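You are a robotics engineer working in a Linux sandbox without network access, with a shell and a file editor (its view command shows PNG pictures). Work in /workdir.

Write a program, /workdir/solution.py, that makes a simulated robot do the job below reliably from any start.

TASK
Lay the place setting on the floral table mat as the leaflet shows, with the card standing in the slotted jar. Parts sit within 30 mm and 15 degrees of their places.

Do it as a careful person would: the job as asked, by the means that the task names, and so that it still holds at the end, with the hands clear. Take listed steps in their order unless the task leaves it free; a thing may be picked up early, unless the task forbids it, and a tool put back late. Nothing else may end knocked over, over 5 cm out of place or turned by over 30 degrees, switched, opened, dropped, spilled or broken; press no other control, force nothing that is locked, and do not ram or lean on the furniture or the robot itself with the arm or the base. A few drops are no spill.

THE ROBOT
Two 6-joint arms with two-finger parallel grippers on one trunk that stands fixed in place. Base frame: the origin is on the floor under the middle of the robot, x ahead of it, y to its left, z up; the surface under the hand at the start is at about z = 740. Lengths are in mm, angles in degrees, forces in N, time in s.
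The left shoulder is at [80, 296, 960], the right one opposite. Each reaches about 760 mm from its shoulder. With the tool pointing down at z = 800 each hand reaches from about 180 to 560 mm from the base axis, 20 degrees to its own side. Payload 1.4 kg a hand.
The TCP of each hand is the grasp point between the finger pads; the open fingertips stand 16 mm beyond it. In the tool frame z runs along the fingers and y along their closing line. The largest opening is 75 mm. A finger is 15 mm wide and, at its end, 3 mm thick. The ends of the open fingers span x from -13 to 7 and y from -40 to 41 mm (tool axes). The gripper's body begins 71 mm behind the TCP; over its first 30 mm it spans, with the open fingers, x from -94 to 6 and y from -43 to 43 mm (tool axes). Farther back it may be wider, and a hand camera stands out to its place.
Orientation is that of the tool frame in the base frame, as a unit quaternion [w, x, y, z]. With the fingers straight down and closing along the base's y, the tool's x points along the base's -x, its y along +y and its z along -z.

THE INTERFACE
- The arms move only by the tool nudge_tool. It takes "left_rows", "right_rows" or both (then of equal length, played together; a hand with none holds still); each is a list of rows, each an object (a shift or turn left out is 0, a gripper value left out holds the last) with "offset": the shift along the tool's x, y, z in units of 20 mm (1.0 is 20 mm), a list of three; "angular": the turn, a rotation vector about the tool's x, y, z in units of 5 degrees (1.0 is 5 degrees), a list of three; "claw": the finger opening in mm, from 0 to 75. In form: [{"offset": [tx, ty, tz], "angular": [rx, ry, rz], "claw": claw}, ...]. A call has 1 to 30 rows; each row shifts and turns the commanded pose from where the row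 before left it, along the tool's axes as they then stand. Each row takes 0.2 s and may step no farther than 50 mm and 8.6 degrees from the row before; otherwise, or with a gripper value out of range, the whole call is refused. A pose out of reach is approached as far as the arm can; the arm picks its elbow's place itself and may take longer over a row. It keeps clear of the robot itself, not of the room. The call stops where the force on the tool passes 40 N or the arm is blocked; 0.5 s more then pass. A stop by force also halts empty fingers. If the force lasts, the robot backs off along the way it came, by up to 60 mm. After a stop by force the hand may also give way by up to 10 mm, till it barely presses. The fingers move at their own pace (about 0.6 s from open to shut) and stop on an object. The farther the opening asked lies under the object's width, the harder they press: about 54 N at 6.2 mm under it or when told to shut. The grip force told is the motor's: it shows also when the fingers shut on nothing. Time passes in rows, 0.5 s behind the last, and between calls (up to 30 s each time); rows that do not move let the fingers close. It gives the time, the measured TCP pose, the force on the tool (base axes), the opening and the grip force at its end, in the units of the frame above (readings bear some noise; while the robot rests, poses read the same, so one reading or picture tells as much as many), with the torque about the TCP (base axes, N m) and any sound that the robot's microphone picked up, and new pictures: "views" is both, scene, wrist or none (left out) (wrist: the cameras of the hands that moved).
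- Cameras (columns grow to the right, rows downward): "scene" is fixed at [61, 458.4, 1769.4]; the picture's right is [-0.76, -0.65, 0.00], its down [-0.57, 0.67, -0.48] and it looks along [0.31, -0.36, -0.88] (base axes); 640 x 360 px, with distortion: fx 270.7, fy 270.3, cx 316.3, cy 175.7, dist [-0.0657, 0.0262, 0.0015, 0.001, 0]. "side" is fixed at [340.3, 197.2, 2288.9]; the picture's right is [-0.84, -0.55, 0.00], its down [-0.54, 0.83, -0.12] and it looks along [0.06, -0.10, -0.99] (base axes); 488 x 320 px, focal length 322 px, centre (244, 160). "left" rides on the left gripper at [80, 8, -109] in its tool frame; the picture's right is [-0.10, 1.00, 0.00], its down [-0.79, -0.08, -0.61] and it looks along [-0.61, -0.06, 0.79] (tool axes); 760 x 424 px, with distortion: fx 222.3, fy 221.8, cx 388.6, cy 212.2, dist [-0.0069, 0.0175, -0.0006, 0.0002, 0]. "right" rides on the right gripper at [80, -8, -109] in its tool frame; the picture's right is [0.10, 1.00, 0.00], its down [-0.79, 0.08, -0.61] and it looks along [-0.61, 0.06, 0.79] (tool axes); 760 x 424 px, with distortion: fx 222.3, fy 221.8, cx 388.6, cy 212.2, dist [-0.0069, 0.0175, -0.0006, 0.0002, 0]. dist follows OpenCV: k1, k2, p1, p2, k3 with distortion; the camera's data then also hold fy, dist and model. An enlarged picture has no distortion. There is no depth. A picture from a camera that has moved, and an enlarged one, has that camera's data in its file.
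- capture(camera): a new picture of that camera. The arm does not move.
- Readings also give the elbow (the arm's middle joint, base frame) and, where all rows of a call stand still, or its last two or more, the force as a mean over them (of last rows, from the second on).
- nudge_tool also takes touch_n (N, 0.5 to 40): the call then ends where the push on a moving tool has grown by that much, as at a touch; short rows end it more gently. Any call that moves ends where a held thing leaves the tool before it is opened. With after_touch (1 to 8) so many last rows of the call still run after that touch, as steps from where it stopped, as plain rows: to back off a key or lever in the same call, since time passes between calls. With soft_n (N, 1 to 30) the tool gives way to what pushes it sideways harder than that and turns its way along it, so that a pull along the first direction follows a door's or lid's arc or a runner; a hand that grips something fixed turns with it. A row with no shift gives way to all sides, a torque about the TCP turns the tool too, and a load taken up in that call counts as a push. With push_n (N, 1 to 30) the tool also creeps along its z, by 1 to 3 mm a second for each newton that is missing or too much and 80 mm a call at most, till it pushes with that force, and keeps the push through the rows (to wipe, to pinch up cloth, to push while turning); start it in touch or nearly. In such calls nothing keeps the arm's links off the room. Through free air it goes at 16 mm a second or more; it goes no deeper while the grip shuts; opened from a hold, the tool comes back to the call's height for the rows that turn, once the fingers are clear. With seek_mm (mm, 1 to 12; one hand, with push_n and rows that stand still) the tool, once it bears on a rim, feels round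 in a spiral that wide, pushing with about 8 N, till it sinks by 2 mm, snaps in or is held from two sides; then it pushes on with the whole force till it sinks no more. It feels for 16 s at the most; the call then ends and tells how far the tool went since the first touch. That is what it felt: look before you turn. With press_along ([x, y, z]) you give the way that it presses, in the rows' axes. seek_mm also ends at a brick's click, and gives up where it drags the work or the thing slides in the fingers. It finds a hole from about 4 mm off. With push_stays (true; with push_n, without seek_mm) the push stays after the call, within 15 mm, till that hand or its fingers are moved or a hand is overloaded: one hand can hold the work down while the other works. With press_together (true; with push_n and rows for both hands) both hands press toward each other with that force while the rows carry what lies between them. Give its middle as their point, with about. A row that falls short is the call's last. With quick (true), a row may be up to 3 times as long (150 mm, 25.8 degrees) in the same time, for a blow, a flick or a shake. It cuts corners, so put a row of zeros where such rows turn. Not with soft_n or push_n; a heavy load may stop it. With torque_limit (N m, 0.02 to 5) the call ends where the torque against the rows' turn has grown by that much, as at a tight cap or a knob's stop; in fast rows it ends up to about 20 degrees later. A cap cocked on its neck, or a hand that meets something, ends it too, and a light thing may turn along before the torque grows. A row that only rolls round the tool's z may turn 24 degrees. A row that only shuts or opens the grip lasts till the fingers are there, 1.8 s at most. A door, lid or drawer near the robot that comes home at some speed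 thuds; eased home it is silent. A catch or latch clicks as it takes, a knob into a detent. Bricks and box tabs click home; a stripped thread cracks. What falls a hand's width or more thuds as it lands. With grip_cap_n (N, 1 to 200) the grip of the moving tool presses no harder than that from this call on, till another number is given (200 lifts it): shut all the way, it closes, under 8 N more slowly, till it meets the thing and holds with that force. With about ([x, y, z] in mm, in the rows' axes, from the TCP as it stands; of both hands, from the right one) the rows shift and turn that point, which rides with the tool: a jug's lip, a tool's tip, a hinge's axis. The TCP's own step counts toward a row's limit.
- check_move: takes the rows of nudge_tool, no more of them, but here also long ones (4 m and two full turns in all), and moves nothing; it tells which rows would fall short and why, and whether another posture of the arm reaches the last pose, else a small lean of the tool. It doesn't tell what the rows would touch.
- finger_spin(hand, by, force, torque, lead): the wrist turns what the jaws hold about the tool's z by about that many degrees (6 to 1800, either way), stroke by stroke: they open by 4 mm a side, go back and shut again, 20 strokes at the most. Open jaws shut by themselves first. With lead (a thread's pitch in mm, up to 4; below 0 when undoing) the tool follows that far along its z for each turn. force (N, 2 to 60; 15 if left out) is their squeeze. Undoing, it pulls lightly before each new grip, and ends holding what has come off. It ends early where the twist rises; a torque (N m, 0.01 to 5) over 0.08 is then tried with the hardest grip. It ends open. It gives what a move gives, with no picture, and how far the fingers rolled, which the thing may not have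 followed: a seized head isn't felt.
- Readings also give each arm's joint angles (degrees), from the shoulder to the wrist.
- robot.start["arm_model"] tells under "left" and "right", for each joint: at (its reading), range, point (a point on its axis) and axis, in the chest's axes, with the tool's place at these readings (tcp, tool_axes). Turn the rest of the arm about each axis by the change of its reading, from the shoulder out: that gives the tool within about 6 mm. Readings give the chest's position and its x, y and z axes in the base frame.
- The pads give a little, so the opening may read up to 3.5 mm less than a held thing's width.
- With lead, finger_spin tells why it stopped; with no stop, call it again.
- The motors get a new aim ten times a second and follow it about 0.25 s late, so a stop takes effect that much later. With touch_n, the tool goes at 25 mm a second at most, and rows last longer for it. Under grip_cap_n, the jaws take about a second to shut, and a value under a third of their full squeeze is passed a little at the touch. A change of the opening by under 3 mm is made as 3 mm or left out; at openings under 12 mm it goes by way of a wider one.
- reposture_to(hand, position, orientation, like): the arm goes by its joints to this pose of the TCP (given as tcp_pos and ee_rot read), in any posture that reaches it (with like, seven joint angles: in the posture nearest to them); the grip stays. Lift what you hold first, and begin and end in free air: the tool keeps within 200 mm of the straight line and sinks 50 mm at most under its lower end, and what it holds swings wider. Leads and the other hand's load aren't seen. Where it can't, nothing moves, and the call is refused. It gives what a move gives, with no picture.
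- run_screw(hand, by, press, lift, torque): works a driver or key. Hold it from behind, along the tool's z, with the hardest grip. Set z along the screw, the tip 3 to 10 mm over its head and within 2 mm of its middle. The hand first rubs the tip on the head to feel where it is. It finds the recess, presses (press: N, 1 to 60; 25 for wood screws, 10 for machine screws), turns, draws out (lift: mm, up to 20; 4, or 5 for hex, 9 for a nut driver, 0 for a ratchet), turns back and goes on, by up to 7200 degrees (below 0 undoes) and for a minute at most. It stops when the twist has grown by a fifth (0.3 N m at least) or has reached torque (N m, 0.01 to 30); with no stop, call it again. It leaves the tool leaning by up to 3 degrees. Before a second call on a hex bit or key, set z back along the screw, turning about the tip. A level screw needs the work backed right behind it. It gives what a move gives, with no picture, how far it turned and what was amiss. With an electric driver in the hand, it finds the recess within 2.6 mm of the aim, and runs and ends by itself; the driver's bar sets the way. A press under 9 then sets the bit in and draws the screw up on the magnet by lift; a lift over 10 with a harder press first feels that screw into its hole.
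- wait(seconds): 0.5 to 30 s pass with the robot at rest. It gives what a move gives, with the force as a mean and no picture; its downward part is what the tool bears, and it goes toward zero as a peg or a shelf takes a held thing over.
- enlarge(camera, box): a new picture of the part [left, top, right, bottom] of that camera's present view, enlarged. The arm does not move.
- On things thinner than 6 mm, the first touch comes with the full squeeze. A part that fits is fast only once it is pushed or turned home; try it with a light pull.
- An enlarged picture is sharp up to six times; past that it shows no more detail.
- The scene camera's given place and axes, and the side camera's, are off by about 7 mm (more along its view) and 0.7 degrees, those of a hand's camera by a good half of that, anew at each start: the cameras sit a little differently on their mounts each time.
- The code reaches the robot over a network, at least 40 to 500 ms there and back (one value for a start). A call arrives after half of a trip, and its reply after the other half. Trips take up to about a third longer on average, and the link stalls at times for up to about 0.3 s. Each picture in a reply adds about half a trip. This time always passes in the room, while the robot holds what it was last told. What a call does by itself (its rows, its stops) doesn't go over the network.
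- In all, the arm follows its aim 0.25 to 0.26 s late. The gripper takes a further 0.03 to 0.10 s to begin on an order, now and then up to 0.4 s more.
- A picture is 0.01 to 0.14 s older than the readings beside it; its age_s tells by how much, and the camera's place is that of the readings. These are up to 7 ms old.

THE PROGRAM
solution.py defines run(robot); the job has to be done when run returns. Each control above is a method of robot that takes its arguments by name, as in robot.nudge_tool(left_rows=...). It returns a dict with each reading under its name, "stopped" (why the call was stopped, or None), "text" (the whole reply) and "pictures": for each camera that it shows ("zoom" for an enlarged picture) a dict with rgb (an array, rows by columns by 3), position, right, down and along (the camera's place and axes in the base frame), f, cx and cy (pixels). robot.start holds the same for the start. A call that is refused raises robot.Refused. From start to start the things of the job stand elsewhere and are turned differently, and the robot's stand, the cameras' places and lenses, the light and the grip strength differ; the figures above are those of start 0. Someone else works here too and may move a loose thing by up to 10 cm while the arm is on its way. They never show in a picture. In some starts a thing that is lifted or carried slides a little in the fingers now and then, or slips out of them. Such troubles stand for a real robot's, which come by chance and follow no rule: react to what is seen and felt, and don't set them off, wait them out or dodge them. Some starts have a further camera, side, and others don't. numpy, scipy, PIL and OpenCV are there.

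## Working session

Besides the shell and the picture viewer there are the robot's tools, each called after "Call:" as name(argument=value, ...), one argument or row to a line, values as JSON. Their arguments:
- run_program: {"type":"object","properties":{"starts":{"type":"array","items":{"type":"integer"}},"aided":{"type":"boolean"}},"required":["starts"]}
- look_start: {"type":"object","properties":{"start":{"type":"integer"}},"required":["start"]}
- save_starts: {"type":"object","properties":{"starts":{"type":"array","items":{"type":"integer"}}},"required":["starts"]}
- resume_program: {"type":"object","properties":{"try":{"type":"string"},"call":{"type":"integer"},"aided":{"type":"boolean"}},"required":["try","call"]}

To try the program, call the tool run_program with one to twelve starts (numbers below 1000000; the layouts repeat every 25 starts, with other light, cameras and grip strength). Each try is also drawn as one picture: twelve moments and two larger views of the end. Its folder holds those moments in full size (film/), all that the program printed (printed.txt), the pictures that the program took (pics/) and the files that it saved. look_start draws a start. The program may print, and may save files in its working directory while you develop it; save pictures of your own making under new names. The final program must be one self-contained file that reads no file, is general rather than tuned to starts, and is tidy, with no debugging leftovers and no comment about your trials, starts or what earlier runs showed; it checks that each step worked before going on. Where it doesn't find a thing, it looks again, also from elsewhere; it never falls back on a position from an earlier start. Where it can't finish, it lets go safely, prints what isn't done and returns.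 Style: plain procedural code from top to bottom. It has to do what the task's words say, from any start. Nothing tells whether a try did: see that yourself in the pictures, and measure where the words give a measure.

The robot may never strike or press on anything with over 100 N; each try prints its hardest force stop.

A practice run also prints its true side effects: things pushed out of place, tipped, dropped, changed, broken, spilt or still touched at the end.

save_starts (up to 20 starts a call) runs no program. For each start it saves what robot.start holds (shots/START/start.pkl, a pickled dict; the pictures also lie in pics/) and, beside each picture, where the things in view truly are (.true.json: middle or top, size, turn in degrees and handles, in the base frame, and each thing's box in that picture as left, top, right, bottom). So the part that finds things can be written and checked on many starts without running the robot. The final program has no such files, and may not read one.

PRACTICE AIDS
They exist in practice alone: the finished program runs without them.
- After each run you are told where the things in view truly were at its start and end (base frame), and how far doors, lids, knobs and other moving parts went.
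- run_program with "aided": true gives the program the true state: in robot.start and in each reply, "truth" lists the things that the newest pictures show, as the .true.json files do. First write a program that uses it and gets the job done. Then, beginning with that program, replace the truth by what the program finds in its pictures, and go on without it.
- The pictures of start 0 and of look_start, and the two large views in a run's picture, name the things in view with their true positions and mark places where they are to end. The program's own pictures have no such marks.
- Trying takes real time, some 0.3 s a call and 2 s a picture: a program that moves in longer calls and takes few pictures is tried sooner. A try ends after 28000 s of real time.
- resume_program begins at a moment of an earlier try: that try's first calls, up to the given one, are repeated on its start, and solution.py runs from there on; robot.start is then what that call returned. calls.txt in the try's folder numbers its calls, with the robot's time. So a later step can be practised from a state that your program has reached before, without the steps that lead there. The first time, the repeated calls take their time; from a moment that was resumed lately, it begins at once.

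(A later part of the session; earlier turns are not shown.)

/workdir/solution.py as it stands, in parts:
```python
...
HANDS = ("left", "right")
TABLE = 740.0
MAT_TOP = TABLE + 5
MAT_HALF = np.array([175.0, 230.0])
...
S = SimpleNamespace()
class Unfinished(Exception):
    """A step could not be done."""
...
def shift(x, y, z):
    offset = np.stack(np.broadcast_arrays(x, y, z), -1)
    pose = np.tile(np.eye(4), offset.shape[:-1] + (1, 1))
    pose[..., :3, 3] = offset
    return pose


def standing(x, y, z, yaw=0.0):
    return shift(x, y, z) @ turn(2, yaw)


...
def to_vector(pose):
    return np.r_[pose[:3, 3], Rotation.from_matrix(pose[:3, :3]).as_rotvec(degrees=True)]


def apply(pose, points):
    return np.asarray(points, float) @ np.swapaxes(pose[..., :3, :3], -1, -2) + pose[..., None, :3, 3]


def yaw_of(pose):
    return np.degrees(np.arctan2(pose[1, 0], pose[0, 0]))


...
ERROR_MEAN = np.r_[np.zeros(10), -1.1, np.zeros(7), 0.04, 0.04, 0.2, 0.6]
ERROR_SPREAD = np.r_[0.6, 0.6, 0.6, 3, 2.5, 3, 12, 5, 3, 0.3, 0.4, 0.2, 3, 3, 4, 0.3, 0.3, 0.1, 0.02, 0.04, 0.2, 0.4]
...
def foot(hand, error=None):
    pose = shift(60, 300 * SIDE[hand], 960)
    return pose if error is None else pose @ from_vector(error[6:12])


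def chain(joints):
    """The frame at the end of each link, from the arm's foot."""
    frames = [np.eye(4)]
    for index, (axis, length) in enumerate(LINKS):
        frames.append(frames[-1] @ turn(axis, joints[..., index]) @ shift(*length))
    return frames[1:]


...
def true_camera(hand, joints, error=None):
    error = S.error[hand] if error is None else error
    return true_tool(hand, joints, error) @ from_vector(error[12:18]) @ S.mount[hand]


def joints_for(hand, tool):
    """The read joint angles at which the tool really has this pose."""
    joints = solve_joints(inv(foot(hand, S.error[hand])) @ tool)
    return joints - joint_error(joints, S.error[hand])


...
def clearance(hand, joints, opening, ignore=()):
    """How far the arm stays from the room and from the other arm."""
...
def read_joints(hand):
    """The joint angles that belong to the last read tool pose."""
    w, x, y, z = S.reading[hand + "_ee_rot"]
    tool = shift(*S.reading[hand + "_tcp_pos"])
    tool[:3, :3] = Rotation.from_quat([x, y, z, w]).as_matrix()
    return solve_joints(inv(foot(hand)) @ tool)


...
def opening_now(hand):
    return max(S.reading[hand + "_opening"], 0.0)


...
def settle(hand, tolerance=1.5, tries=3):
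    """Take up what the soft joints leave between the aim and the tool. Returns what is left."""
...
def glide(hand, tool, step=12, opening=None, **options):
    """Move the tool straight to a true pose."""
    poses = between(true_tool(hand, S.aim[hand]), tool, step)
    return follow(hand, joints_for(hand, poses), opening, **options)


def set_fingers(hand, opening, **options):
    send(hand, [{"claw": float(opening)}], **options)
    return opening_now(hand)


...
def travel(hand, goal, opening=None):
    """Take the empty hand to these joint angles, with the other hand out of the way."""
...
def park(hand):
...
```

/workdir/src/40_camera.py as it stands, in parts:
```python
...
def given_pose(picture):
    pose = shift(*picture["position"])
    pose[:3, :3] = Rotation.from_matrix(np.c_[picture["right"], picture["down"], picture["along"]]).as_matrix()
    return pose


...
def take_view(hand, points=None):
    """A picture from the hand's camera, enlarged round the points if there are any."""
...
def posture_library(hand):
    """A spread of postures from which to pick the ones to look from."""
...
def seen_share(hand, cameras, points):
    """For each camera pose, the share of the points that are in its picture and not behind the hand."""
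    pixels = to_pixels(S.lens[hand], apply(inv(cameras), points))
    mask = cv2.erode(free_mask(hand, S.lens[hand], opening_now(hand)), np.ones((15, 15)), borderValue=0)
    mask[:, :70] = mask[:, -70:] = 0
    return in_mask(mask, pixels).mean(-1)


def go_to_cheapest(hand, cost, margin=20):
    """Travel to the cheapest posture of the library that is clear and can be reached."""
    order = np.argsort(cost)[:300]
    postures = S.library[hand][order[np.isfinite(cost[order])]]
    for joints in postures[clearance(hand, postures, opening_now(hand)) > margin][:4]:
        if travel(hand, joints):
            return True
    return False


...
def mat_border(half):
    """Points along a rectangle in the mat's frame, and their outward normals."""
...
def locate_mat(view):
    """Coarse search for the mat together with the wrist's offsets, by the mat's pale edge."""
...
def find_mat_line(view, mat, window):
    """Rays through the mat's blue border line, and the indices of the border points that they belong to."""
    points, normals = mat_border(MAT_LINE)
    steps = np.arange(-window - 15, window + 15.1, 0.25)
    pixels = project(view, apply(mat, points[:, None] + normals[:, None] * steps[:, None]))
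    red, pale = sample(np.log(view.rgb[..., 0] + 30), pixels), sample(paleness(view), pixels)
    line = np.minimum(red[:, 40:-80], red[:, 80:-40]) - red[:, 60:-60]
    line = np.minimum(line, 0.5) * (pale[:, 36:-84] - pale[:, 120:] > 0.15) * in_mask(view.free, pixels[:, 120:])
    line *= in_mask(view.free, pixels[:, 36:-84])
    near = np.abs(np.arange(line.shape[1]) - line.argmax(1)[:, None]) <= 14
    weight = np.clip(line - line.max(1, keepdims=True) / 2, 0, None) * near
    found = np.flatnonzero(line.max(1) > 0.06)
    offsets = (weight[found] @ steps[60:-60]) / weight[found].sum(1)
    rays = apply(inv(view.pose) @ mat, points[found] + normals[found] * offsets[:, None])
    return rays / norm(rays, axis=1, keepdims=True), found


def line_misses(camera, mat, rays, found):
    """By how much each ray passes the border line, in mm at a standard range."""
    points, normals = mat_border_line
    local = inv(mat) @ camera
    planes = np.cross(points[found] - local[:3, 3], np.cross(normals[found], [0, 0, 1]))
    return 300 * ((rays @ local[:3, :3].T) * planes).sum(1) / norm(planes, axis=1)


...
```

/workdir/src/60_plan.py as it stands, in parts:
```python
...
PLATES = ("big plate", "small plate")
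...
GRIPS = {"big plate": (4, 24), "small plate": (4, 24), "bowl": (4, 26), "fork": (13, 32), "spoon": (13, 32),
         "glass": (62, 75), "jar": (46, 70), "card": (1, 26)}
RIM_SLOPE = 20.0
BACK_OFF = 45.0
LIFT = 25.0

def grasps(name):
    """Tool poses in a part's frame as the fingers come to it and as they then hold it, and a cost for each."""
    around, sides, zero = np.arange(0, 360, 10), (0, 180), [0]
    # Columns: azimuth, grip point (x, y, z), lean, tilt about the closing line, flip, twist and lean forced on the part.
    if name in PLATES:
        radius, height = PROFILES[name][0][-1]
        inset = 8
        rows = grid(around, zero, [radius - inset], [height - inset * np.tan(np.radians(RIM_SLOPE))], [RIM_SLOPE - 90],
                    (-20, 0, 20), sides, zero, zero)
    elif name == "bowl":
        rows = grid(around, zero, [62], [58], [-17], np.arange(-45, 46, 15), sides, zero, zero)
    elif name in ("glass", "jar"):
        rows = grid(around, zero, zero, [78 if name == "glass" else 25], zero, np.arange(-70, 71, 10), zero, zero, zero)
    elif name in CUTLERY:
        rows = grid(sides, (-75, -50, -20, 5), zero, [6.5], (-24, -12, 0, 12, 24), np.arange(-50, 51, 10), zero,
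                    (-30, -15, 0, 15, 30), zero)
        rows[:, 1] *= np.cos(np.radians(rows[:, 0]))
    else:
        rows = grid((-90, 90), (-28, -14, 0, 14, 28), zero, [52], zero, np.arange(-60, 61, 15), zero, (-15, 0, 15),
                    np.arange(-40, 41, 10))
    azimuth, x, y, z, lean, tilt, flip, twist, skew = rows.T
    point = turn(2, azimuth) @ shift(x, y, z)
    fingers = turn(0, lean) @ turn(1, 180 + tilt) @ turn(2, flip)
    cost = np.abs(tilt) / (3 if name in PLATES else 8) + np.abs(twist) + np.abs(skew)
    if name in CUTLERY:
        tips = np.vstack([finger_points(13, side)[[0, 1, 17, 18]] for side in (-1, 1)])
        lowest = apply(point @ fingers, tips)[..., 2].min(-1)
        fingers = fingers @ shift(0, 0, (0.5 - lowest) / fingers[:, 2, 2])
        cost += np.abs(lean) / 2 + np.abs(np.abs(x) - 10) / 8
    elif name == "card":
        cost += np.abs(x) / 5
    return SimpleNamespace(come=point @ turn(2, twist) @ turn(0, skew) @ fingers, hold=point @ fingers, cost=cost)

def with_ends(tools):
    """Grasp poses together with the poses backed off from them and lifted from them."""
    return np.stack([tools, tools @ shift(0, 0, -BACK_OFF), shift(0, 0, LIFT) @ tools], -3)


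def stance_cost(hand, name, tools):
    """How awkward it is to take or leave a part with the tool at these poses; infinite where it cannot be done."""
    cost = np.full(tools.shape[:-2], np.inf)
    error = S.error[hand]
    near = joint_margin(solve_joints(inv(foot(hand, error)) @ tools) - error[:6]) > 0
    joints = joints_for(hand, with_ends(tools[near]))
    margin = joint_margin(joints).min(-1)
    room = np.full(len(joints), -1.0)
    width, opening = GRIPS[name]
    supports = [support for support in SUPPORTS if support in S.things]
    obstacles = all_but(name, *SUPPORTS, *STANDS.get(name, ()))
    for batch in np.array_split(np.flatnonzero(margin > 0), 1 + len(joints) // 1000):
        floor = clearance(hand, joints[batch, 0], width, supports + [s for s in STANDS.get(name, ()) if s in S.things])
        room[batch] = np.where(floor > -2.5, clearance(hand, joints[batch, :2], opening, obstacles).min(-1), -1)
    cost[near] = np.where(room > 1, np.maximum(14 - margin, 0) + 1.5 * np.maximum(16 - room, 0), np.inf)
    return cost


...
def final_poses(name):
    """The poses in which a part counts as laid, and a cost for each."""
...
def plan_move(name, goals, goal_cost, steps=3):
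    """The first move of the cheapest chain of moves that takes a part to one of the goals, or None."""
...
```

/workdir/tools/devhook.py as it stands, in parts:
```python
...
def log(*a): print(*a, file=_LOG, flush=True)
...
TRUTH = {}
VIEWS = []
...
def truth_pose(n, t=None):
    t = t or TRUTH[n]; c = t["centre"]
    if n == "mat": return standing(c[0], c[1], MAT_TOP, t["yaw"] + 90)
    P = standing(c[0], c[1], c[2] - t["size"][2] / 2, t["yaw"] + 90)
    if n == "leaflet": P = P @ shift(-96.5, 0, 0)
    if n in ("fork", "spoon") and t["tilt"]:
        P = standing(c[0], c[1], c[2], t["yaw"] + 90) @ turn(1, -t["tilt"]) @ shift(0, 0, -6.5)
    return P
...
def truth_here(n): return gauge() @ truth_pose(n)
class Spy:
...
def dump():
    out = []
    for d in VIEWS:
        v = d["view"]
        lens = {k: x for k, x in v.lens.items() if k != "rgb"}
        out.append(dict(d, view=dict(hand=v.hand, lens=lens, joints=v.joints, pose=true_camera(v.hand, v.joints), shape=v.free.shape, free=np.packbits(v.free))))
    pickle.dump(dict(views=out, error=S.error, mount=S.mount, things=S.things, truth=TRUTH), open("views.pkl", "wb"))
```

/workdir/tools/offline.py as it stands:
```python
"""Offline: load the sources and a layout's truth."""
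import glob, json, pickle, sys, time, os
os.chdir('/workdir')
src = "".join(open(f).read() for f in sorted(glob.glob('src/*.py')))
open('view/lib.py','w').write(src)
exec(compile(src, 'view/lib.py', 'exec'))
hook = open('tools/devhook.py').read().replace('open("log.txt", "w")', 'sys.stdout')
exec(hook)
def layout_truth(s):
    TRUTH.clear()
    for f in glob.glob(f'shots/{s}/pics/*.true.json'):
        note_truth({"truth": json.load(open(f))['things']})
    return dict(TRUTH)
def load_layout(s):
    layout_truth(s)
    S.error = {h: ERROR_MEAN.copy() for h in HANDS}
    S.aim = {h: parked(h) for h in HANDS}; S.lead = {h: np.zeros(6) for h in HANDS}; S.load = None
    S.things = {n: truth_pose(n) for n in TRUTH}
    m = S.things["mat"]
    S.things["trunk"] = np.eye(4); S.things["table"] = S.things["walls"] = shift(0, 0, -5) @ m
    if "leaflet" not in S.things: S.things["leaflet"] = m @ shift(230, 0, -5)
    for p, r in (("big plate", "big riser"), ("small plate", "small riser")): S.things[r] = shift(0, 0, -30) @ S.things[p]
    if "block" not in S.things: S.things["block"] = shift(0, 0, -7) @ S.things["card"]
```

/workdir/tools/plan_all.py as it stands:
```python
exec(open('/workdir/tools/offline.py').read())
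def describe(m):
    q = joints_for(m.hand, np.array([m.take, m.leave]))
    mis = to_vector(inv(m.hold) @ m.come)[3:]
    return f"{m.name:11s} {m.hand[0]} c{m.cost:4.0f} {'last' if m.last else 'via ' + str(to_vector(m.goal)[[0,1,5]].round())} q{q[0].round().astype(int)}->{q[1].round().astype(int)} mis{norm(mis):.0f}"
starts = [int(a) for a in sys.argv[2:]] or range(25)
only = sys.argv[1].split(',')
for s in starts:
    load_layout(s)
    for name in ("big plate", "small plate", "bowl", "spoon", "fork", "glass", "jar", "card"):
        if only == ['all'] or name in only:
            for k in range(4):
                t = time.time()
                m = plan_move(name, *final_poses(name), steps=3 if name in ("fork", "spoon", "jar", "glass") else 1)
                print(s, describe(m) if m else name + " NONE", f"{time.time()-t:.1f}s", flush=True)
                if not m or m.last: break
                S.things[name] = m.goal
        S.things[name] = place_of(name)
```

```bash
cd /workdir && sed -i 's/cost = np.abs(tilt) \/ (3 if name in PLATES else 8) + np.abs(twist) + np.abs(skew)/cost = np.abs(tilt) \/ (3 if name in PLATES else 8) + np.hypot(twist, skew) + 25 * (np.hypot(twist, skew) > 0)/' src/60_plan.py && export OMP_NUM_THREADS=1 OPENBLAS_NUM_THREADS=1 && (python3 tools/plan_all.py all $(seq 0 12) > view/p1.txt & python3 tools/plan_all.py all $(seq 13 24) > view/p2.txt; wait); cat view/p1.txt view/p2.txt | awk '{ if ($0 ~ /NONE/ || $0 ~ /via/ || $0 !~ /c +[0-9] /) print }' | grep -v "c  1[0-9]" | cut -c1-150
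```

```text
0 big plate   r c  27 last q[ 52  78  60 -18 -48  68]->[ -2  61  93  54 -65 -30] mis0 0.6s
0 spoon       l c  54 via [446. 300.  90.] q[ -1  74  43  33  -7 -64]->[ -8  29 131  -1 -23 -98] mis0 10.1s
1 fork NONE 29.6s
1 card        l c  77 last q[ -3  68  55  19  12 -76]->[ -14   58   55   68    0 -104] mis40 2.4s
2 big plate NONE 0.2s
2 spoon       l c  45 via [396. 350. -60.] q[12 66 59 31  3 97]->[ -6  28 135  -2 -14  57] mis0 8.2s
3 spoon       l c  50 via [446. 300. 120.] q[ 11  68  55  26 -28 -38]->[ 12  35 119  12  38  68] mis0 5.6s
3 spoon       l c  22 last q[-16  56  82  49 -22  40]->[-70  73  45  44 -15 106] mis0 1.7s
4 big plate NONE 0.2s
4 spoon       l c  53 via [446. 350.  90.] q[  7  65  59  24  -7 -11]->[ -8  43 100  42 -30 -99] mis0 9.9s
4 spoon       l c  24 last q[ -8  33 130  -5 -13  82]->[-73  70  51  33  -4 101] mis0 2.1s
4 jar         l c  24 last q[-13  73  45  26 -18 -23]->[-22  44 100   7  29  40] mis0 0.3s
5 spoon       l c  52 via [446. 300. -90.] q[  4  64  62  28  -4 -77]->[  1  28 133  -5 -10 -89] mis0 5.9s
5 spoon       l c  22 last q[ 2 51 84 59 20 92]->[-64  73  38  49 -12 -64] mis0 1.6s
6 spoon       l c 111 via [446. 400. -90.] q[ 29  74  46  16  -6 -46]->[ 12  33 132 -16 -35 -77] mis30 33.1s
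6 card        l c  52 last q[  8  70  40  50   1 -87]->[ -5  42  84  55   0 -95] mis20 0.8s
7 spoon       l c  53 via [446. 450.  90.] q[  7  77  36  41  -5 -78]->[ 28  34 122  -2   2 -64] mis0 12.3s
7 card        l c  37 last q[ -9  61  56  53   2 101]->[-22  49  71  61   0  68] mis10 1.0s
8 big plate   r c  27 last q[ 55  84  46 -17 -40  68]->[  5  52 113   0 -69   9] mis0 2.1s
8 spoon       l c  55 via [696. 450.  30.] q[ 12  72  48  33 -31 -44]->[ 10  72  50  20 -13 -15] mis0 56.8s
8 spoon       l c  36 via [696. 450.  30.] q[ 10  72  50  20 -13 -15]->[ 10  72  50  20 -13 -15] mis0 22.0s
8 spoon       l c  36 via [696. 450.  30.] q[ 10  72  50  20 -13 -15]->[ 10  72  50  20 -13 -15] mis0 26.7s
8 spoon       l c  36 via [696. 450.  30.] q[ 10  72  50  20 -13 -15]->[ 10  72  50  20 -13 -15] mis0 26.0s
8 fork        l c  25 via [446. 400. -90.] q[ 25  68  45  61  -8 -51]->[ 16  43  99  36 -10 -74] mis0 14.9s
8 card        l c  52 last q[  3  65  50  46   5 -77]->[ -11   43   82   56    0 -101] mis25 0.9s
9 big plate NONE 0.2s
9 spoon       l c  38 via [446. 300. -90.] q[10 66 50 64  0 99]->[ -7  42 102  37   0  83] mis0 10.8s
9 spoon       l c  22 last q[ 2 51 84 59 20 92]->[-64  73  38  49 -12 -64] mis0 4.3s
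9 fork        l c  31 last q[ 11  66  59  32   6 103]->[-44  41 107  50 -16 -46] mis0 1.5s
9 card        l c  38 last q[-5 61 55 52 14 81]->[-23  47  73  54  14  66] mis10 1.1s
10 spoon       l c  33 via [546. 450.  30.] q[26 61 67 17 -4 -5]->[ 16  52  82  27  -5 -13] mis0 20.4s
11 big plate   r c  26 last q[ 49  79  52   1 -62  51]->[  5  57 100  35 -67 -12] mis0 0.6s
11 fork        l c  25 via [346. 450. -60.] q[ 29  52  76  45  -8 -48]->[ 29  31 121  29 -11 -91] mis0 10.2s
11 card        l c  21 last q[-10  70  42  65 -14 106]->[-27  57  60  70 -13  62] mis0 0.7s
12 big plate   r c  43 last q[ 63  70  79 -41 -17  78]->[  4  49 146 -62 -58  45] mis0 0.4s
12 spoon       l c  33 via [596. 450.  60.] q[ 18  67  53  42 -14 -35]->[ 13  69  48  49 -15 -46] mis0 14.8s
12 spoon       l c  32 via [596. 450.  60.] q[ 13  69  48  49 -15 -46]->[ 13  69  48  49 -15 -46] mis0 14.6s
12 spoon       l c  32 via [596. 450.  60.] q[ 13  69  48  49 -15 -46]->[ 13  69  48  49 -15 -46] mis0 16.6s
12 spoon       l c  32 via [596. 450.  60.] q[ 13  69  48  49 -15 -46]->[ 13  69  48  49 -15 -46] mis0 14.2s
13 big plate   r c  25 last q[ 46  68  83 -32 -50  60]->[-17  45 135 -10 -69   4] mis0 0.4s
13 spoon       l c  23 last q[-11  40 117  -3 -20  97]->[-76  69  57  26 -13 103] mis0 1.1s
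13 card        l c  38 last q[-11  66  46  56  13  79]->[-28  52  63  57  14  61] mis10 0.7s
14 spoon       l c  29 via [446. 400. -90.] q[ 23  63  56  50 -26 -66]->[  6  41 103  32 -30 -83] mis0 7.2s
14 fork        l c  82 last q[  24   79   39   35   15 -101]->[ -1  40 118  44  23   7] mis30 30.7s
14 card        l c  27 last q[ -7  69  44  63 -14 107]->[-24  54  65  67 -13  65] mis0 0.8s
15 spoon       l c  22 last q[-5 63 60 57  0 -5]->[-63  60  65  55   1 113] mis0 0.9s
15 fork        l c  31 via [396. 400. -90.] q[23 65 61 17  7 10]->[  2  35 118  25 -40 -87] mis0 5.6s
15 card        l c  40 last q[ 11  68  43  60   0 -87]->[ -5  42  84  55   0 -95] mis10 0.8s
16 big plate   r c  27 last q[ 47  71  74 -27 -50  61]->[ -6  47 126  -8 -68   8] mis0 0.5s
16 spoon       l c  64 via [396. 350. -90.] q[  7  78  35  43  -1 -92]->[ 29  28 135  -4  11 -63] mis0 5.4s
16 spoon       l c  23 last q[ 21  49  93  54   5 -69]->[-72  68  51  46  -6 103] mis0 3.9s
16 card        l c  41 last q[-1 66 47 56 30 86]->[-18  43  82  45  29  70] mis10 1.0s
17 spoon       l c  32 via [396. 450. -60.] q[  8  67  50  61 -10  99]->[ 12  43 102  38 -10  72] mis0 10.3s
17 card        l c  68 last q[  0  70  51  20   8 -80]->[ -11   43   82   56    0 -101] mis40 0.6s
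18 big plate NONE 0.2s
18 spoon       l c  38 via [296. 200. 180.] q[ 14  62  59  47   3 -74]->[-13  26 133  19  12 -13] mis0 6.0s
18 jar NONE 59.3s
19 spoon       l c  37 via [396. 400. -60.] q[12 68 54 26  8 13]->[ 28  34 116  29  30  88] mis0 13.7s
19 card        l c  52 last q[   2   66   49   46   -3 -100]->[ -11   43   82   56    0 -101] mis25 0.6s
20 spoon       l c  94 via [446. 500. 120.] q[ 25  61  70  18 -28 -85]->[ 24  35 119   4 -23 -95] mis30 42.2s
20 fork        l c  23 via [446. 400. -90.] q[ -9  49  87  44   0 -36]->[ 20  46  95  40   0 -70] mis0 14.6s
20 card        l c  51 last q[  9  63  54  39  -5 -66]->[ -11   43   80   60  -15 -101] mis20 0.9s
21 fork        l c  31 via [446. 500.  90.] q[16 72 50 16 -5 -5]->[ 14  43 104  22 -39 -72] mis0 9.7s
21 jar         l c  29 last q[-20  60  67  24  -9 -17]->[-5 44 95 33 29 73] mis0 0.4s
21 card        l c  47 last q[ 10  63  55  43   5 -77]->[ -5  42  84  55   0 -95] mis20 1.1s
22 spoon       l c  38 via [446. 300. -90.] q[ 3 66 51 64  0 97]->[ -7  42 102  37   0  83] mis0 13.3s
22 spoon       l c  22 last q[ 10  54  80  64  28 101]->[-65  70  45  40 -21 -64] mis0 2.5s
22 fork NONE 38.5s
22 card        l c  71 last q[  8  72  41  40  12 -68]->[ -16   59   52   69    0 -106] mis33 0.5s
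23 big plate   r c  32 last q[ 50  59 110 -58 -26  74]->[-12  55 104  24 -69 -10] mis0 0.7s
23 fork        l c  34 via [ 396.  250. -120.] q[ 9 67 64  1  1  1]->[-28  35 124  19 -50 -88] mis0 8.1s
23 card        l c  74 last q[-8 70 52 13 20 78]->[-21  59  52  57  28  66] mis43 0.6s
24 spoon       l c  38 via [696. 400.   0.] q[ 8 70 55 14  2  2]->[11 67 59 14  7  8] mis0 30.1s
24 spoon       l c  38 via [696. 400.   0.] q[10 76 42 23  6  8]->[10 76 42 23  6  8] mis0 27.7s
24 spoon       l c  38 via [696. 400.   0.] q[10 76 42 23  6  8]->[10 76 42 23  6  8] mis0 23.0s
24 spoon       l c  38 via [696. 400.   0.] q[10 76 42 23  6  8]->[10 76 42 23  6  8] mis0 22.3s
24 card        l c  50 last q[ 2 72 49 15 46 36]->[-7 54 73 41 60 76] mis15 0.5s
```

```bash
cd /workdir && python3 - <<'EOF'
import re
s=open('src/40_camera.py').read()
s=s.replace('''    for joints in postures[clearance(hand, postures, opening_now(hand)) > margin][:4]:''','''    for joints in postures[clearance(hand, postures, opening_now(hand), S.things) > margin][:4]:''')
a=s.index('def line_misses'); 
s=s[:a]+'''def line_misses(camera, mat, rays, points, normals):
    """By how much each ray passes the border line, in mm at a standard range."""
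    local = inv(mat) @ camera
    planes = np.cross(points - local[:3, 3], normals[:, [1, 0, 2]] * (1, -1, 0))
    return 300 * ((rays @ local[:3, :3].T) * planes).sum(1) / norm(planes, axis=1)


def fit_arms(views, softness):
    """Fit the errors of the arms that took the views, and the mat's pose, to the border line."""
    hands = sorted({view.hand for view in views})

    def residuals(x):
        mat = standing(x[0], x[1], MAT_TOP, x[2])
        parts = [x[2:3] / 3]
        for hand, error in zip(hands, np.split(x[3:], len(hands))):
            own = [view for view in views if view.hand == hand]
            cameras = true_camera(hand, np.array([view.joints for view in own]), error)
            miss = np.concatenate([line_misses(camera, mat, *view.line) for view, camera in zip(own, cameras)])
            parts += [(error - ERROR_MEAN) / ERROR_SPREAD, 0.4 * miss / (1 + (miss / softness) ** 2) ** 0.35]
        return np.concatenate(parts)

    mat = S.things["mat"]
    start = np.concatenate([mat[:2, 3], [yaw_of(mat)]] + [S.error[hand] for hand in hands])
    x = least_squares(residuals, start, x_scale=np.r_[10, 10, 1, np.tile(ERROR_SPREAD, len(hands))], max_nfev=6).x
    S.error.update(zip(hands, np.split(x[3:], len(hands))))
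    S.things["mat"] = standing(x[0], x[1], MAT_TOP, x[2])
    for view in views:
        view.pose = true_camera(view.hand, view.joints)


def add_calibration_view(view, views):
    """Refit with one more view. False, with nothing changed, if the border line was not found in it."""
    before = dict(S.error), S.things["mat"]
    if not views:
        S.error[view.hand], centre = locate_mat(view)
        S.things["mat"] = shift(*centre)
    view.pose = true_camera(view.hand, view.joints)
    for window, softness in ((22, 6), (6, 2)):
        view.line = find_mat_line(view, S.things["mat"], window)
        fit_arms(views + [view], softness)
    if (np.abs(line_misses(view.pose, S.things["mat"], *view.line)) < 2.5).sum() < 35:
        S.error, S.things["mat"] = before
        return False
    views.append(view)
    return True


def calibrate(hand):
    """Look at the mat from postures that differ as much as they can, and fit the arm's errors. Returns the views."""
    used, views = [], []
    postures = S.library[hand]
    while len(views) < 8:
        if len(used) >= 14:
            raise Unfinished(f"the {hand} camera does not find the mat")
        if len(views) < 3:
            cameras = true_camera(hand, postures)
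            border = apply(S.things["mat"], mat_border(MAT_HALF * (1.05 if views else 1.25))[0][::4])
            share = seen_share(hand, cameras, border)
            steepness = (cameras[:, 2, 3] - MAT_TOP) / norm(cameras[:, :3, 3] - S.things["mat"][:3, 3], axis=1)
        novelty = np.min([norm((postures - old) * [1.5, 1, 1, 1.2, 1.2, 0.6], axis=1) for old in used] or [0], axis=0)
        cost = -250 * np.minimum(share, 0.8 if views else 1) - 100 * np.minimum(steepness, 0.85 if views else 1)
        cost -= np.minimum(novelty, 30 + 25 * len(views))
        if not go_to_cheapest(hand, cost):
            raise Unfinished(f"the {hand} arm cannot get a view of the mat")
        used.append(S.aim[hand])
        add_calibration_view(take_view(hand), views)
    return views


'''
s=s.replace('''    """Rays through the mat's blue border line, and the indices of the border points that they belong to."""''','''    """Rays through the mat's blue border line, and the border points and normals that they belong to."""''')
s=s.replace("return rays / norm(rays, axis=1, keepdims=True), found","return rays / norm(rays, axis=1, keepdims=True), points[found], normals[found]")
open('src/40_camera.py','w').write(s)
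EOF
cat > src/85_start.py <<'EOF'
def wake(robot):
    S.robot, S.reading, S.working, S.load = robot, robot.start, None, None
    S.error = {hand: ERROR_MEAN.copy() for hand in HANDS}
    S.aim = {hand: read_joints(hand) for hand in HANDS}
    S.lead = {hand: np.zeros(6) for hand in HANDS}
    S.lens = {hand: robot.start["pictures"][hand] for hand in HANDS}
    S.mount = {hand: inv(foot(hand) @ chain(S.aim[hand])[-1]) @ given_pose(S.lens[hand]) for hand in HANDS}
    S.library = {hand: posture_library(hand) for hand in HANDS}
    S.things = {"trunk": np.eye(4), "mat": shift(390, 0, MAT_TOP), "unseen": shift(350, 0, TABLE)}
    for hand in HANDS:
        park(hand)


def calibrate_arms():
    views = [view for hand in HANDS for view in calibrate(hand)]
    for softness in (30, 6, 2):
        fit_arms(views, softness)
    S.things["table"] = S.things["walls"] = S.things["unseen"] = shift(0, 0, TABLE - MAT_TOP) @ S.things["mat"]
    return views


EOF
cat > src/70_handle.py <<'EOF'
# ---------------------------------------------------------------- taking and setting down

def come_to(move):
    """Bring the open hand to just before the part."""
    before = joints_for(move.hand, move.take @ shift(0, 0, -back_off(move.name)))
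    return travel(move.hand, before, GRIPS[move.name][1]) and settle(move.hand)


def take(move):
    hand, name = move.hand, move.name
    glide(hand, move.take, 8)
    settle(hand, tries=1)
    width = set_fingers(hand, 0)
    S.things.pop(name)
    S.load = SimpleNamespace(hand=hand, name=name, pose=inv(move.hold))
    glide(hand, move.take @ inv(move.hold) @ shift(0, 0, LIFT) @ move.hold, 5)
    settle(hand, 3)
    return width


def set_down(move):
    hand, name = move.hand, move.name
    travel(hand, joints_for(hand, shift(0, 0, LIFT) @ move.leave))
    settle(hand)
    glide(hand, move.leave, 4)
    S.load = None
    S.things[name] = move.goal
    set_fingers(hand, GRIPS[name][1])
    glide(hand, move.leave @ shift(0, 0, -back_off(name)), 6, lead=np.zeros(6))


EOF
python3 - <<'EOF'
s=open('/workdir/src/60_plan.py').read()
s=s.replace('BACK_OFF = 45.0\n','')
s=s.replace('''def with_ends(tools):''','''def back_off(name):
    return 28 if name in PLATES else 45


def with_ends(name, tools):''').replace("-BACK_OFF","-back_off(name)").replace("with_ends(tools[near])","with_ends(name, tools[near])")
s=s.replace("(-20, 0, 20), sides","np.arange(-40, 41, 10), sides")
open('/workdir/src/60_plan.py','w').write(s)
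s=open('/workdir/tools/devhook.py').read()
s+='''
def start_key(robot):
    p = robot.start["pictures"]["left"]
    return f"{p['f']:.1f}_{p['cx']:.1f}_{p['cy']:.1f}_{robot.start['left_tcp_pos'][0]:.0f}_{robot.start['right_tcp_pos'][1]:.0f}"
def dev_start(robot, cached=True):
    spy = Spy(robot); wake(spy); key = start_key(robot)
    if cached and key in CACHE:
        c = CACHE[key]; S.error = {h: np.array(c[h]) for h in HANDS}; S.things["mat"] = np.array(c["mat"])
        S.things["table"] = S.things["walls"] = S.things["unseen"] = shift(0, 0, TABLE - MAT_TOP) @ S.things["mat"]
    else:
        t = time.process_time(); views = calibrate_arms()
        log("calibration", time.process_time() - t, [np.median(np.abs(line_misses(v.pose, S.things["mat"], *v.line))).round(2).item() for v in views])
        for h in HANDS: log(h, S.error[h].round(2))
        import json; json.dump({key: dict(left=S.error["left"].tolist(), right=S.error["right"].tolist(), mat=S.things["mat"].tolist())}, open("calib.json", "w"))
    S.gauge = S.things["mat"] @ inv(truth_pose("mat")); log("gauge", to_vector(S.gauge))
    VIEWS.clear()
def gauge(): return S.gauge
def things_from_truth():
    S.things.pop("unseen", None)
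    for n in TRUTH:
        if n != "mat": S.things[n] = truth_here(n)
    m = S.things["mat"]
    if "leaflet" not in S.things: S.things["leaflet"] = m @ shift(230, 0, -5)
    for p, r in (("big plate", "big riser"), ("small plate", "small riser")): S.things.setdefault(r, shift(0, 0, -30) @ S.things[p])
    S.things.setdefault("block", shift(0, 0, -7) @ S.things["card"])
def peek(name, cam="side", note=""):
    TRUTH.pop(name, None) if name != "mat" else None
    for c in (cam, "scene", S.working):
        try: S.robot.capture(camera=c)
        except Exception as e: continue
        if name in TRUTH: break
    t = TRUTH.get(name)
    log("   PEEK", note, name, t and (t["centre"], "yaw", t["yaw"], "tilt", t["tilt"], t["foot_top_z"]))
def describe(m):
    q = joints_for(m.hand, np.array([m.take, m.leave]))
    mis = to_vector(inv(m.hold) @ m.come)[3:]
    return f"{m.name:11s} {m.hand[0]} c{m.cost:4.0f} {'last' if m.last else 'via ' + str(to_vector(m.goal)[[0,1,5]].round())} q{q[0].round().astype(int)}->{q[1].round().astype(int)} mis{norm(mis):.0f} at{m.hold[:3,3].round()}"
def guarded(main):
    def run(robot):
        try: main(robot)
        except Exception: log(traceback.format_exc()); print(traceback.format_exc()[-600:])
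        dump()
    return run
'''
open('/workdir/tools/devhook.py','w').write(s)
s=open('/workdir/tools/plan_all.py').read()
a=s.index('def describe'); b=s.index('starts =')
open('/workdir/tools/plan_all.py','w').write(s[:a]+s[b:])
EOF
cat > build.sh <<'EOF'
#!/bin/bash
# build.sh [dev main]: join the sources into solution.py, optionally with the development harness
cd /workdir
cat src/*.py > solution.py
if [ -n "$1" ]; then
python3 - >> solution.py <<'PY'
import glob, json, os
c = {}
for f in sorted(glob.glob('runs/*/calib.json'), key=os.path.getmtime): c.update(json.load(open(f)))
print("CACHE =", c)
PY
cat tools/devhook.py "$@" >> solution.py; fi
python3 -c "import ast;ast.parse(open('solution.py').read())"
EOF
cat > tools/main_phys.py <<'EOF'
@guarded
def run(robot):
    dev_start(robot); things_from_truth()
    for name in ("big plate", "small plate", "bowl"):
        m = plan_move(name, *final_poses(name), steps=1)
        log("PLAN", describe(m))
        log("come", come_to(m)); S.robot.capture(camera=m.hand)
        log("width", take(m)); peek(name, note="lifted"); S.robot.capture(camera=m.hand)
        hand = m.hand
        travel(hand, joints_for(hand, shift(0, 0, LIFT) @ m.leave)); settle(hand); peek(name, note="above")
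        log("lead", S.lead[hand])
        glide(hand, m.leave, 4); peek(name, note="down"); S.robot.capture(camera=m.hand)
        glide(hand, m.leave, 4, lead=S.lead[hand] / 2); peek(name, note="down half lead")
        S.load = None; S.things[name] = m.goal
        set_fingers(hand, 12); peek(name, note="open")
        glide(hand, m.leave @ shift(0, 0, -back_off(name)), 6, lead=np.zeros(6)); peek(name, note="away"); S.robot.capture(camera=m.hand)
        log("goal", (inv(S.gauge) @ m.goal)[:3, 3]); peek("mat")
    for h in HANDS: park(h)
EOF
./build.sh tools/main_phys.py; python3 tools/plan_all.py "big plate" 2 4 9 18 12 23
```

```text
2 big plate   r c  26 last q[ 51  74  67 -14 -57  62]->[  5  56 105  34 -68 -11] mis0 at[  22. -123.   15.] 3.2s
4 big plate   r c  28 last q[ 47  72  73 -26 -51  60]->[-17  45 135 -10 -69   4] mis0 at[108. -63.  15.] 0.9s
9 big plate NONE 0.4s
18 big plate   r c  21 last q[ 47  71  77 -38 -36  68]->[-16  46 132 -14 -70   6] mis0 at[ 80. -96.  15.] 0.9s
12 big plate   r c  25 last q[ 62  71  76 -36 -28  80]->[  4  46 140 -36 -64  33] mis0 at[  22. -123.   15.] 0.8s
23 big plate   r c  25 last q[ 52  57 114 -60 -25  78]->[-13  54 108  26 -68 -11] mis0 at[  -0. -125.   15.] 4.9s
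```

Call:
run_program(
  starts=[5],
  aided=true,
)

```text
start 5: the program ran to its end; ended at 240 s after 129 calls; force stops 0; side effects: none; picture: runs/011_start5/film.png
truly, at the start (base frame, mm): blue-rimmed plate middle [328.0, 353.0, 780.0], turned -96.0 degrees; small lattice plate middle [257.0, -419.0, 780.0], turned -65.0 degrees; blue floral bowl middle [513.0, -355.0, 774.0], turned 161.0 degrees; bamboo fork middle [518.0, 399.0, 764.0], turned 180.0 degrees; bamboo spoon middle [655.0, 314.0, 746.0], turned 170.0 degrees; green glass middle [692.0, -477.0, 790.0], turned 62.0 degrees; slotted jar middle [527.0, 229.0, 761.0], turned -111.0 degrees; green-edged card middle [607.0, 208.0, 774.0], turned -75.0 degrees; plate riser middle [328.0, 353.0, 755.0], turned -96.0 degrees; cutlery rest middle [545.0, 396.0, 749.0], turned -90.0 degrees; floral table mat middle [366.0, -50.0, 742.0], turned -90.0 degrees; card block middle [607.0, 208.0, 750.0], turned -75.0 degrees; place setting leaflet middle [721.0, -89.0, 873.0], turned -89.0 degrees
truly, at the end (base frame, mm): blue-rimmed plate middle [352.0, -50.0, 755.0], turned -123.0 degrees; small lattice plate middle [373.0, -48.0, 759.0], turned -43.0 degrees; blue floral bowl middle [351.0, -54.0, 786.0], turned -149.0 degrees; bamboo fork middle [518.0, 399.0, 764.0], turned 180.0 degrees; bamboo spoon middle [655.0, 314.0, 746.0], turned 170.0 degrees; green glass middle [692.0, -477.0, 790.0], turned 62.0 degrees; slotted jar middle [527.0, 229.0, 761.0], turned -111.0 degrees; green-edged card middle [607.0, 208.0, 774.0], turned -75.0 degrees; plate riser middle [257.0, -418.0, 755.0], turned -65.0 degrees; plate riser middle [328.0, 353.0, 755.0], turned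 -96.0 degrees; cutlery rest middle [545.0, 396.0, 749.0], turned -90.0 degrees; floral table mat middle [366.0, -50.0, 742.0], turned -90.0 degrees
```

```bash
cd /workdir && sed -n '/calibration/,$p' runs/011_start5/log.txt | grep -v "capture" | cut -c1-200
```

```text
calibration 25.405261544000002 [0.18, 0.17, 0.16, 0.12, 0.08, 0.17, 0.13, 0.17, 0.13, 0.28, 0.13, 0.27, 0.18, 0.33, 0.27, 0.33]
left [-0.3  0.3  0.2 -0.1 -1.4 -1.2 -3.7 -4.6  0.4  0.1 -1.1 -0.  -3.1 -0.9 -2.1  0.  -0.1 -0.   0.   0.1  0.2  0.5]
right [ 0.2  0.2 -0.1  2.7  1.9 -4.7  3.7  4.6 -2.  -0.2 -0.7  0.   3.1 -1.1 -1.3  0.   0.2 -0.   0.   0.   0.2  0.7]
gauge [-4.8 -1.8  0.   0.   0.  -0.2]
PLAN big plate   r c  15 last q[ 46  72  69 -21 -55  67]->[ -8  44 135  -6 -70  10] mis0 at[  43. -117.   15.]
#41 t137 r n30 [414.6 153.2 831.5] miss [ 54.  -49.9  36.9] q [ 36.  60.  79. -13. -57.  54.] F [-2.3, -2.6, 1.1] op 24.0 0.0   
#42 t138 r n3 [359.8 200.7 794.4] miss [-0.7 -2.3 -0.3] q [ 43.  68.  76. -21. -57.  64.] F [-3.2, -3.0, 1.8] op 24.0 0.0   
#43 t139 r n2 [360.9 204.4 797. ] miss [0.3 1.4 2.3] q [ 43.  68.  75. -21. -57.  65.] F [-1.4, -0.3, -0.1] op 24.0 0.1   
#44 t140 r n2 [361.5 204.  795.8] miss [0.9 1.  1.1] q [ 43.  68.  75. -21. -57.  65.] F [-1.0, -0.9, 1.9] op 24.0 0.1   
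#45 t141 r n2 [361.2 204.2 796. ] miss [0.6 1.2 1.3] q [ 43.  68.  75. -21. -57.  65.] F [-0.6, 0.6, 0.2] op 24.0 0.0   
come True
#47 t143 r n4 [355.3 226.7 786.4] miss [ 1.  -1.9  1.3] q [ 46.  72.  70. -21. -55.  67.] F [-0.9, -1.3, 1.9] op 24.0 0.1   
#48 t144 r n2 [354.6 228.5 784.7] miss [ 0.3 -0.1 -0.3] q [ 46.  72.  69. -21. -55.  67.] F [-0.7, -1.4, 0.6] op 24.0 0.1   
#49 t145 r n1 [355.6 228.9 785.1] miss [1.3 0.3 0.1] q [ 46.  73.  68. -20. -55.  67.] F [-0.3, -1.2, 0.3] op 4.1 53.0   
#50 t146 r n6 [354.7 227.7 789.1] miss [  0.4  -0.9 -20.9] q [ 46.  71.  70. -19. -54.  67.] F [1.1, 1.4, -2.8] op 4.1 53.4   
#51 t148 r n2 [352.6 224.  794.3] miss [ -1.7  -4.5 -15.7] q [ 46.  69.  71. -17. -54.  67.] F [2.8, 2.2, -5.4] op 4.1 53.6   
#52 t148 r n2 [352.8 223.7 795. ] miss [ -1.5  -4.8 -15. ] q [ 46.  69.  71. -17. -54.  67.] F [-3.1, -1.4, -3.0] op 4.1 52.7   
#53 t150 r n2 [352.5 224.5 797.3] miss [ -1.8  -4.1 -12.7] q [ 46.  69.  71. -17. -54.  68.] F [-0.3, -0.4, -5.1] op 4.1 52.7   
width 4.1
   PEEK lifted big plate ([326.0, 350.0, 784.0], 'yaw', -98.0, 'tilt', 3, [763.0, 804.0])
#56 t157 r n30 [ 351.3 -165.9  841.2] miss [32.5  9.3 46.8] q [ -4.  26. 130.   9. -62.  15.] F [2.0, -1.7, -7.0] op 4.3 53.4   
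#57 t159 r n10 [ 334.7 -182.2  789.4] miss [15.9 -6.9 -5. ] q [ -8.  36. 136.  -4. -65.  11.] F [0.2, -0.3, -4.3] op 4.1 52.8   
#58 t160 r n2 [ 322.6 -179.3  786.6] miss [ 3.8 -4.  -7.8] q [ -8.  38. 136.  -2. -67.   9.] F [1.4, -0.4, -6.9] op 4.1 53.0   
#59 t161 r n2 [ 318.5 -176.5  792.2] miss [-0.3 -1.3 -2.2] q [ -9.  38. 136.  -0. -69.   9.] F [1.0, -0.3, -5.8] op 4.1 52.8   
#60 t162 r n2 [ 317.7 -175.4  792.4] miss [-1.1 -0.2 -2. ] q [ -8.  38. 136.  -2. -69.  11.] F [1.6, 0.5, -7.7] op 4.3 53.2   
   PEEK above big plate ([353.0, -50.0, 776.0], 'yaw', -122.0, 'tilt', 3, [757.0, 796.0])
lead [  0.2  -1.1   0.2  -1.5 -10.1   2.8]
#62 t164 r n7 [ 320.4 -176.1  773.2] miss [ 1.6 -0.9  3.8] q [ -9.  43. 135.  -6. -70.  10.] F [-1.0, 2.9, -3.6] op 4.1 53.3   
   PEEK down big plate ([355.0, -50.0, 759.0], 'yaw', -122.0, 'tilt', 3, [741.0, 777.0])
#65 t165 r n1 [ 321.  -175.4  770. ] miss [ 2.2 -0.2  0.6] q [ -8.  43. 136.  -8. -70.  12.] F [-0.5, 0.6, -2.5] op 4.1 52.9   
   PEEK down half lead big plate ([354.0, -50.0, 758.0], 'yaw', -122.0, 'tilt', 2, [742.0, 774.0])
#67 t167 r n1 [ 320.  -175.1  772.4] miss [1.2 0.1 3. ] q [ -8.  43. 135.  -7. -70.  11.] F [-0.8, 0.1, -2.3] op 12.2 0.8   
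   PEEK open big plate ([354.0, -49.0, 757.0], 'yaw', -122.0, 'tilt', 1, [743.0, 771.0])
#69 t168 r n5 [ 312.6 -201.3  778.4] miss [-1.8 -0.6 -1.6] q [-14.  43. 131.  13. -69.  -5.] F [-0.4, 0.8, 0.3] op 12.0 0.1   
   PEEK away big plate ([352.0, -50.0, 755.0], 'yaw', -123.0, 'tilt', 0, [745.0, 765.0])
goal [346. -50. 745.]
   PEEK  mat ([366.0, -50.0, 742.0], 'yaw', -90.0, 'tilt', 0, [740.0, 745.0])
PLAN small plate l c   4 last q[-61  74  68 -30  34 -77]->[-17  48 125 -27  63 -37] mis0 at[48. 82. 15.]
#73 t173 r n12 [ 251.9 -392.2 1006.5] miss [ 1.8 -0.9 -1.3] q [-25. -11. 108.  72.  -0.  -0.] F [-0.7, 0.0, 0.5] op 12.0 0.1   
#74 t180 l n29 [ 261.2 -301.3  794.4] miss [-0.5 -0.4 -0.2] q [-59.  68.  78. -34.  35. -76.] F [-1.7, 4.4, 2.2] op 23.8 0.0   
come True
#76 t181 l n4 [ 259.7 -326.   787.4] miss [0.4 1.1 2.4] q [-61.  74.  69. -31.  34. -77.] F [-0.9, 1.7, 0.4] op 23.8 0.1   
#77 t182 l n2 [ 260.6 -327.8  786.6] miss [ 1.3 -0.7  1.6] q [-61.  74.  67. -30.  34. -77.] F [-0.7, 1.3, 0.5] op 23.8 0.1   
#78 t183 l n1 [ 260.7 -326.6  780.8] miss [ 1.4  0.5 -4.2] q [-61.  74.  68. -29.  33. -75.] F [-1.5, 1.9, 1.5] op 3.4 52.8   
#79 t185 l n6 [ 260.9 -323.2  784. ] miss [  1.6   3.9 -26. ] q [-61.  72.  69. -27.  31. -74.] F [0.7, -2.8, -3.3] op 3.4 53.0   
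#80 t186 l n2 [ 260.5 -322.3  786.4] miss [  1.2   4.8 -23.6] q [-61.  71.  70. -26.  31. -75.] F [1.4, -5.3, -5.1] op 3.4 52.8   
#81 t187 l n2 [ 260.7 -321.7  787.2] miss [  1.4   5.4 -22.8] q [-61.  71.  70. -26.  31. -75.] F [-2.9, -1.4, -4.4] op 3.6 53.2   
#82 t188 l n2 [ 260.5 -321.7  790.2] miss [  1.2   5.4 -19.9] q [-61.  71.  70. -26.  32. -76.] F [2.6, -6.5, -10.6] op 3.6 52.9   
width 3.4
   PEEK lifted small plate ([258.0, -415.0, 782.0], 'yaw', -62.0, 'tilt', 3, [767.0, 798.0])
#85 t195 l n30 [350.   36.5 879.8] miss [ 8.7 -4.  79.8] q [-17.  29. 125. -12.  65. -42.] F [-1.6, -0.6, -2.7] op 3.4 52.9   
#86 t197 l n5 [350.8  36.6 822.5] miss [ 9.5 -3.9 22.5] q [-17.  40. 126. -24.  65. -42.] F [0.1, 0.7, -1.8] op 3.4 52.3   
#87 t198 l n2 [345.3  39.8 805.7] miss [ 3.9 -0.7  5.7] q [-17.  42. 126. -24.  64. -38.] F [0.6, 0.2, -3.4] op 3.4 52.8   
#88 t199 l n2 [341.7  41.2 800.6] miss [0.3 0.7 0.6] q [-17.  42. 126. -23.  63. -37.] F [-1.2, -0.2, -5.2] op 3.4 53.2   
   PEEK above small plate ([370.0, -51.0, 797.0], 'yaw', -43.0, 'tilt', 4, [778.0, 815.0])
lead [-0.1 -0.9 -0.5 -1.8  3.9 -0.1]
#90 t201 l n7 [340.6  41.1 775.2] miss [-0.8  0.6  0.2] q [-17.  48. 125. -27.  63. -36.] F [-0.1, 0.7, -2.5] op 3.4 53.6   
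   PEEK down small plate ([369.0, -51.0, 772.0], 'yaw', -43.0, 'tilt', 4, [753.0, 790.0])
#93 t202 l n1 [341.4  42.9 769.6] miss [ 0.   2.4 -5.4] q [-17.  48. 125. -26.  61. -36.] F [0.1, 0.1, -1.3] op 3.4 52.8   
   PEEK down half lead small plate ([371.0, -50.0, 764.0], 'yaw', -43.0, 'tilt', 3, [746.0, 782.0])
#95 t203 l n1 [341.1  40.4 776. ] miss [-0.3 -0.2  1. ] q [-17.  48. 125. -28.  64. -37.] F [-0.2, 0.0, -1.3] op 12.5 0.6   
   PEEK open small plate ([372.0, -51.0, 762.0], 'yaw', -42.0, 'tilt', 2, [746.0, 777.0])
#97 t205 l n5 [341.9  66.1 783.2] miss [ 0.4 -0.  -3.2] q [-13.  45. 126. -18.  64. -30.] F [-0.5, -0.4, -0.2] op 12.2 0.0   
   PEEK away small plate ([373.0, -48.0, 759.0], 'yaw', -43.0, 'tilt', 0, [749.0, 769.0])
goal [346. -50. 749.]
   PEEK  mat ([366.0, -50.0, 742.0], 'yaw', -90.0, 'tilt', 0, [740.0, 745.0])
PLAN bowl        r c   2 last q[-21  30 113  20 -11  65]->[ 23  18 127  20 -15  50] mis0 at[ 31. -54.  58.]
#101 t211 l n15 [ 254.1  389.7 1007.3] miss [ 0.  -0.3 -1.3] q [ 25. -12. 108.  72.   0.   0.] F [2.1, -0.4, 0.5] op 12.2 0.0   
#102 t213 r n9 [ 432.9 -374.5  842.9] miss [-0.1 -1.8  1.4] q [-22.  23. 112.  29. -11.  63.] F [0.6, -1.0, 1.1] op 25.9 0.1   
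#103 t214 r n2 [ 434.4 -373.2  842.1] miss [ 1.4 -0.5  0.6] q [-22.  23. 112.  28. -11.  63.] F [1.7, -1.2, 0.2] op 25.9 0.0   
#104 t215 r n2 [ 431.9 -372.4  839.4] miss [-1.1  0.3 -2.1] q [-22.  23. 113.  27. -11.  63.] F [0.5, -0.4, -0.3] op 25.9 0.0   
#105 t216 r n2 [ 432.1 -372.7  839.8] miss [-0.9  0.1 -1.7] q [-22.  23. 113.  27. -11.  64.] F [0.5, 0.1, -1.6] op 25.9 0.1   
come True
#107 t218 r n6 [ 444.2 -370.6  800.1] miss [-1.7 -0.3  1.6] q [-21.  29. 114.  20. -11.  65.] F [-0.1, 0.0, 0.0] op 25.9 0.0   
#108 t219 r n2 [ 448.  -369.8  799.6] miss [2.1 0.5 1.2] q [-21.  30. 113.  20. -11.  65.] F [1.6, -1.0, -0.9] op 25.9 0.1   
#109 t220 r n1 [ 449.8 -369.7  799.3] miss [3.8 0.5 0.8] q [-21.  30. 113.  19. -11.  65.] F [0.3, 0.5, 2.4] op 4.6 52.9   
#110 t222 r n6 [ 436.1 -368.3  811.2] miss [ -9.8   2.  -12.2] q [-21.  28. 112.  26. -10.  65.] F [-1.7, 0.7, -3.2] op 4.6 53.0   
#111 t223 r n2 [ 443.3 -369.9  821. ] miss [-2.6  0.4 -2.4] q [-20.  27. 111.  25. -10.  65.] F [0.7, -1.4, -2.8] op 4.6 53.0   
#112 t224 r n2 [ 445.9 -370.1  822.4] miss [-0.   0.2 -1. ] q [-20.  27. 111.  25. -10.  65.] F [0.2, 0.2, -2.1] op 4.6 53.0   
width 4.6
   PEEK lifted bowl ([513.0, -362.0, 796.0], 'yaw', 151.0, 'tilt', 4, [756.0, 835.0])
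#115 t230 r n23 [ 323.2 -111.6  840.7] miss [ 3.6 -0.3  4.7] q [ 23.  13. 125.  25. -14.  50.] F [0.0, 0.2, -1.0] op 4.6 52.7   
#116 t231 r n2 [ 320.5 -111.4  836.4] miss [ 0.9 -0.   0.4] q [ 23.  14. 125.  26. -15.  50.] F [-0.9, 0.0, -1.6] op 4.6 53.3   
   PEEK above bowl ([353.0, -57.0, 811.0], 'yaw', -150.0, 'tilt', 4, [771.0, 851.0])
lead [ 0.2 -0.3 -0.4 -1.2 -1.4  0.4]
#118 t233 r n7 [ 321.6 -110.5  813.7] miss [2.  0.8 2.7] q [ 23.  18. 127.  20. -15.  50.] F [-2.2, -1.1, -1.7] op 4.6 52.6   
   PEEK down bowl ([353.0, -55.0, 788.0], 'yaw', -150.0, 'tilt', 4, [749.0, 828.0])
#121 t234 r n1 [ 321.1 -110.3  813.5] miss [1.5 1.  2.6] q [ 23.  18. 127.  20. -15.  50.] F [0.3, 0.2, -0.8] op 4.6 53.0   
   PEEK down half lead bowl ([353.0, -55.0, 788.0], 'yaw', -150.0, 'tilt', 4, [749.0, 828.0])
#123 t235 r n1 [ 321.3 -110.4  813.5] miss [1.7 0.9 2.5] q [ 23.  18. 127.  20. -15.  50.] F [-0.5, -0.5, -1.0] op 11.5 0.0   
   PEEK open bowl ([351.0, -54.0, 786.0], 'yaw', -149.0, 'tilt', 0, [753.0, 820.0])
#125 t237 r n8 [ 314.5 -125.2  852.5] miss [-0.5 -1.5 -1.4] q [ 21.  11. 125.  30. -15.  48.] F [-0.4, 0.4, -0.5] op 11.5 0.1   
   PEEK away bowl ([351.0, -54.0, 786.0], 'yaw', -149.0, 'tilt', 0, [753.0, 820.0])
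goal [346. -50. 753.]
   PEEK  mat ([366.0, -50.0, 742.0], 'yaw', -90.0, 'tilt', 0, [740.0, 745.0])
#129 t240 r n10 [ 251.8 -391.  1006.8] miss [ 1.7  0.3 -1. ] q [-25. -11. 108.  72.  -0.   0.] F [0.1, -0.3, -0.6] op 11.5 0.0   
```

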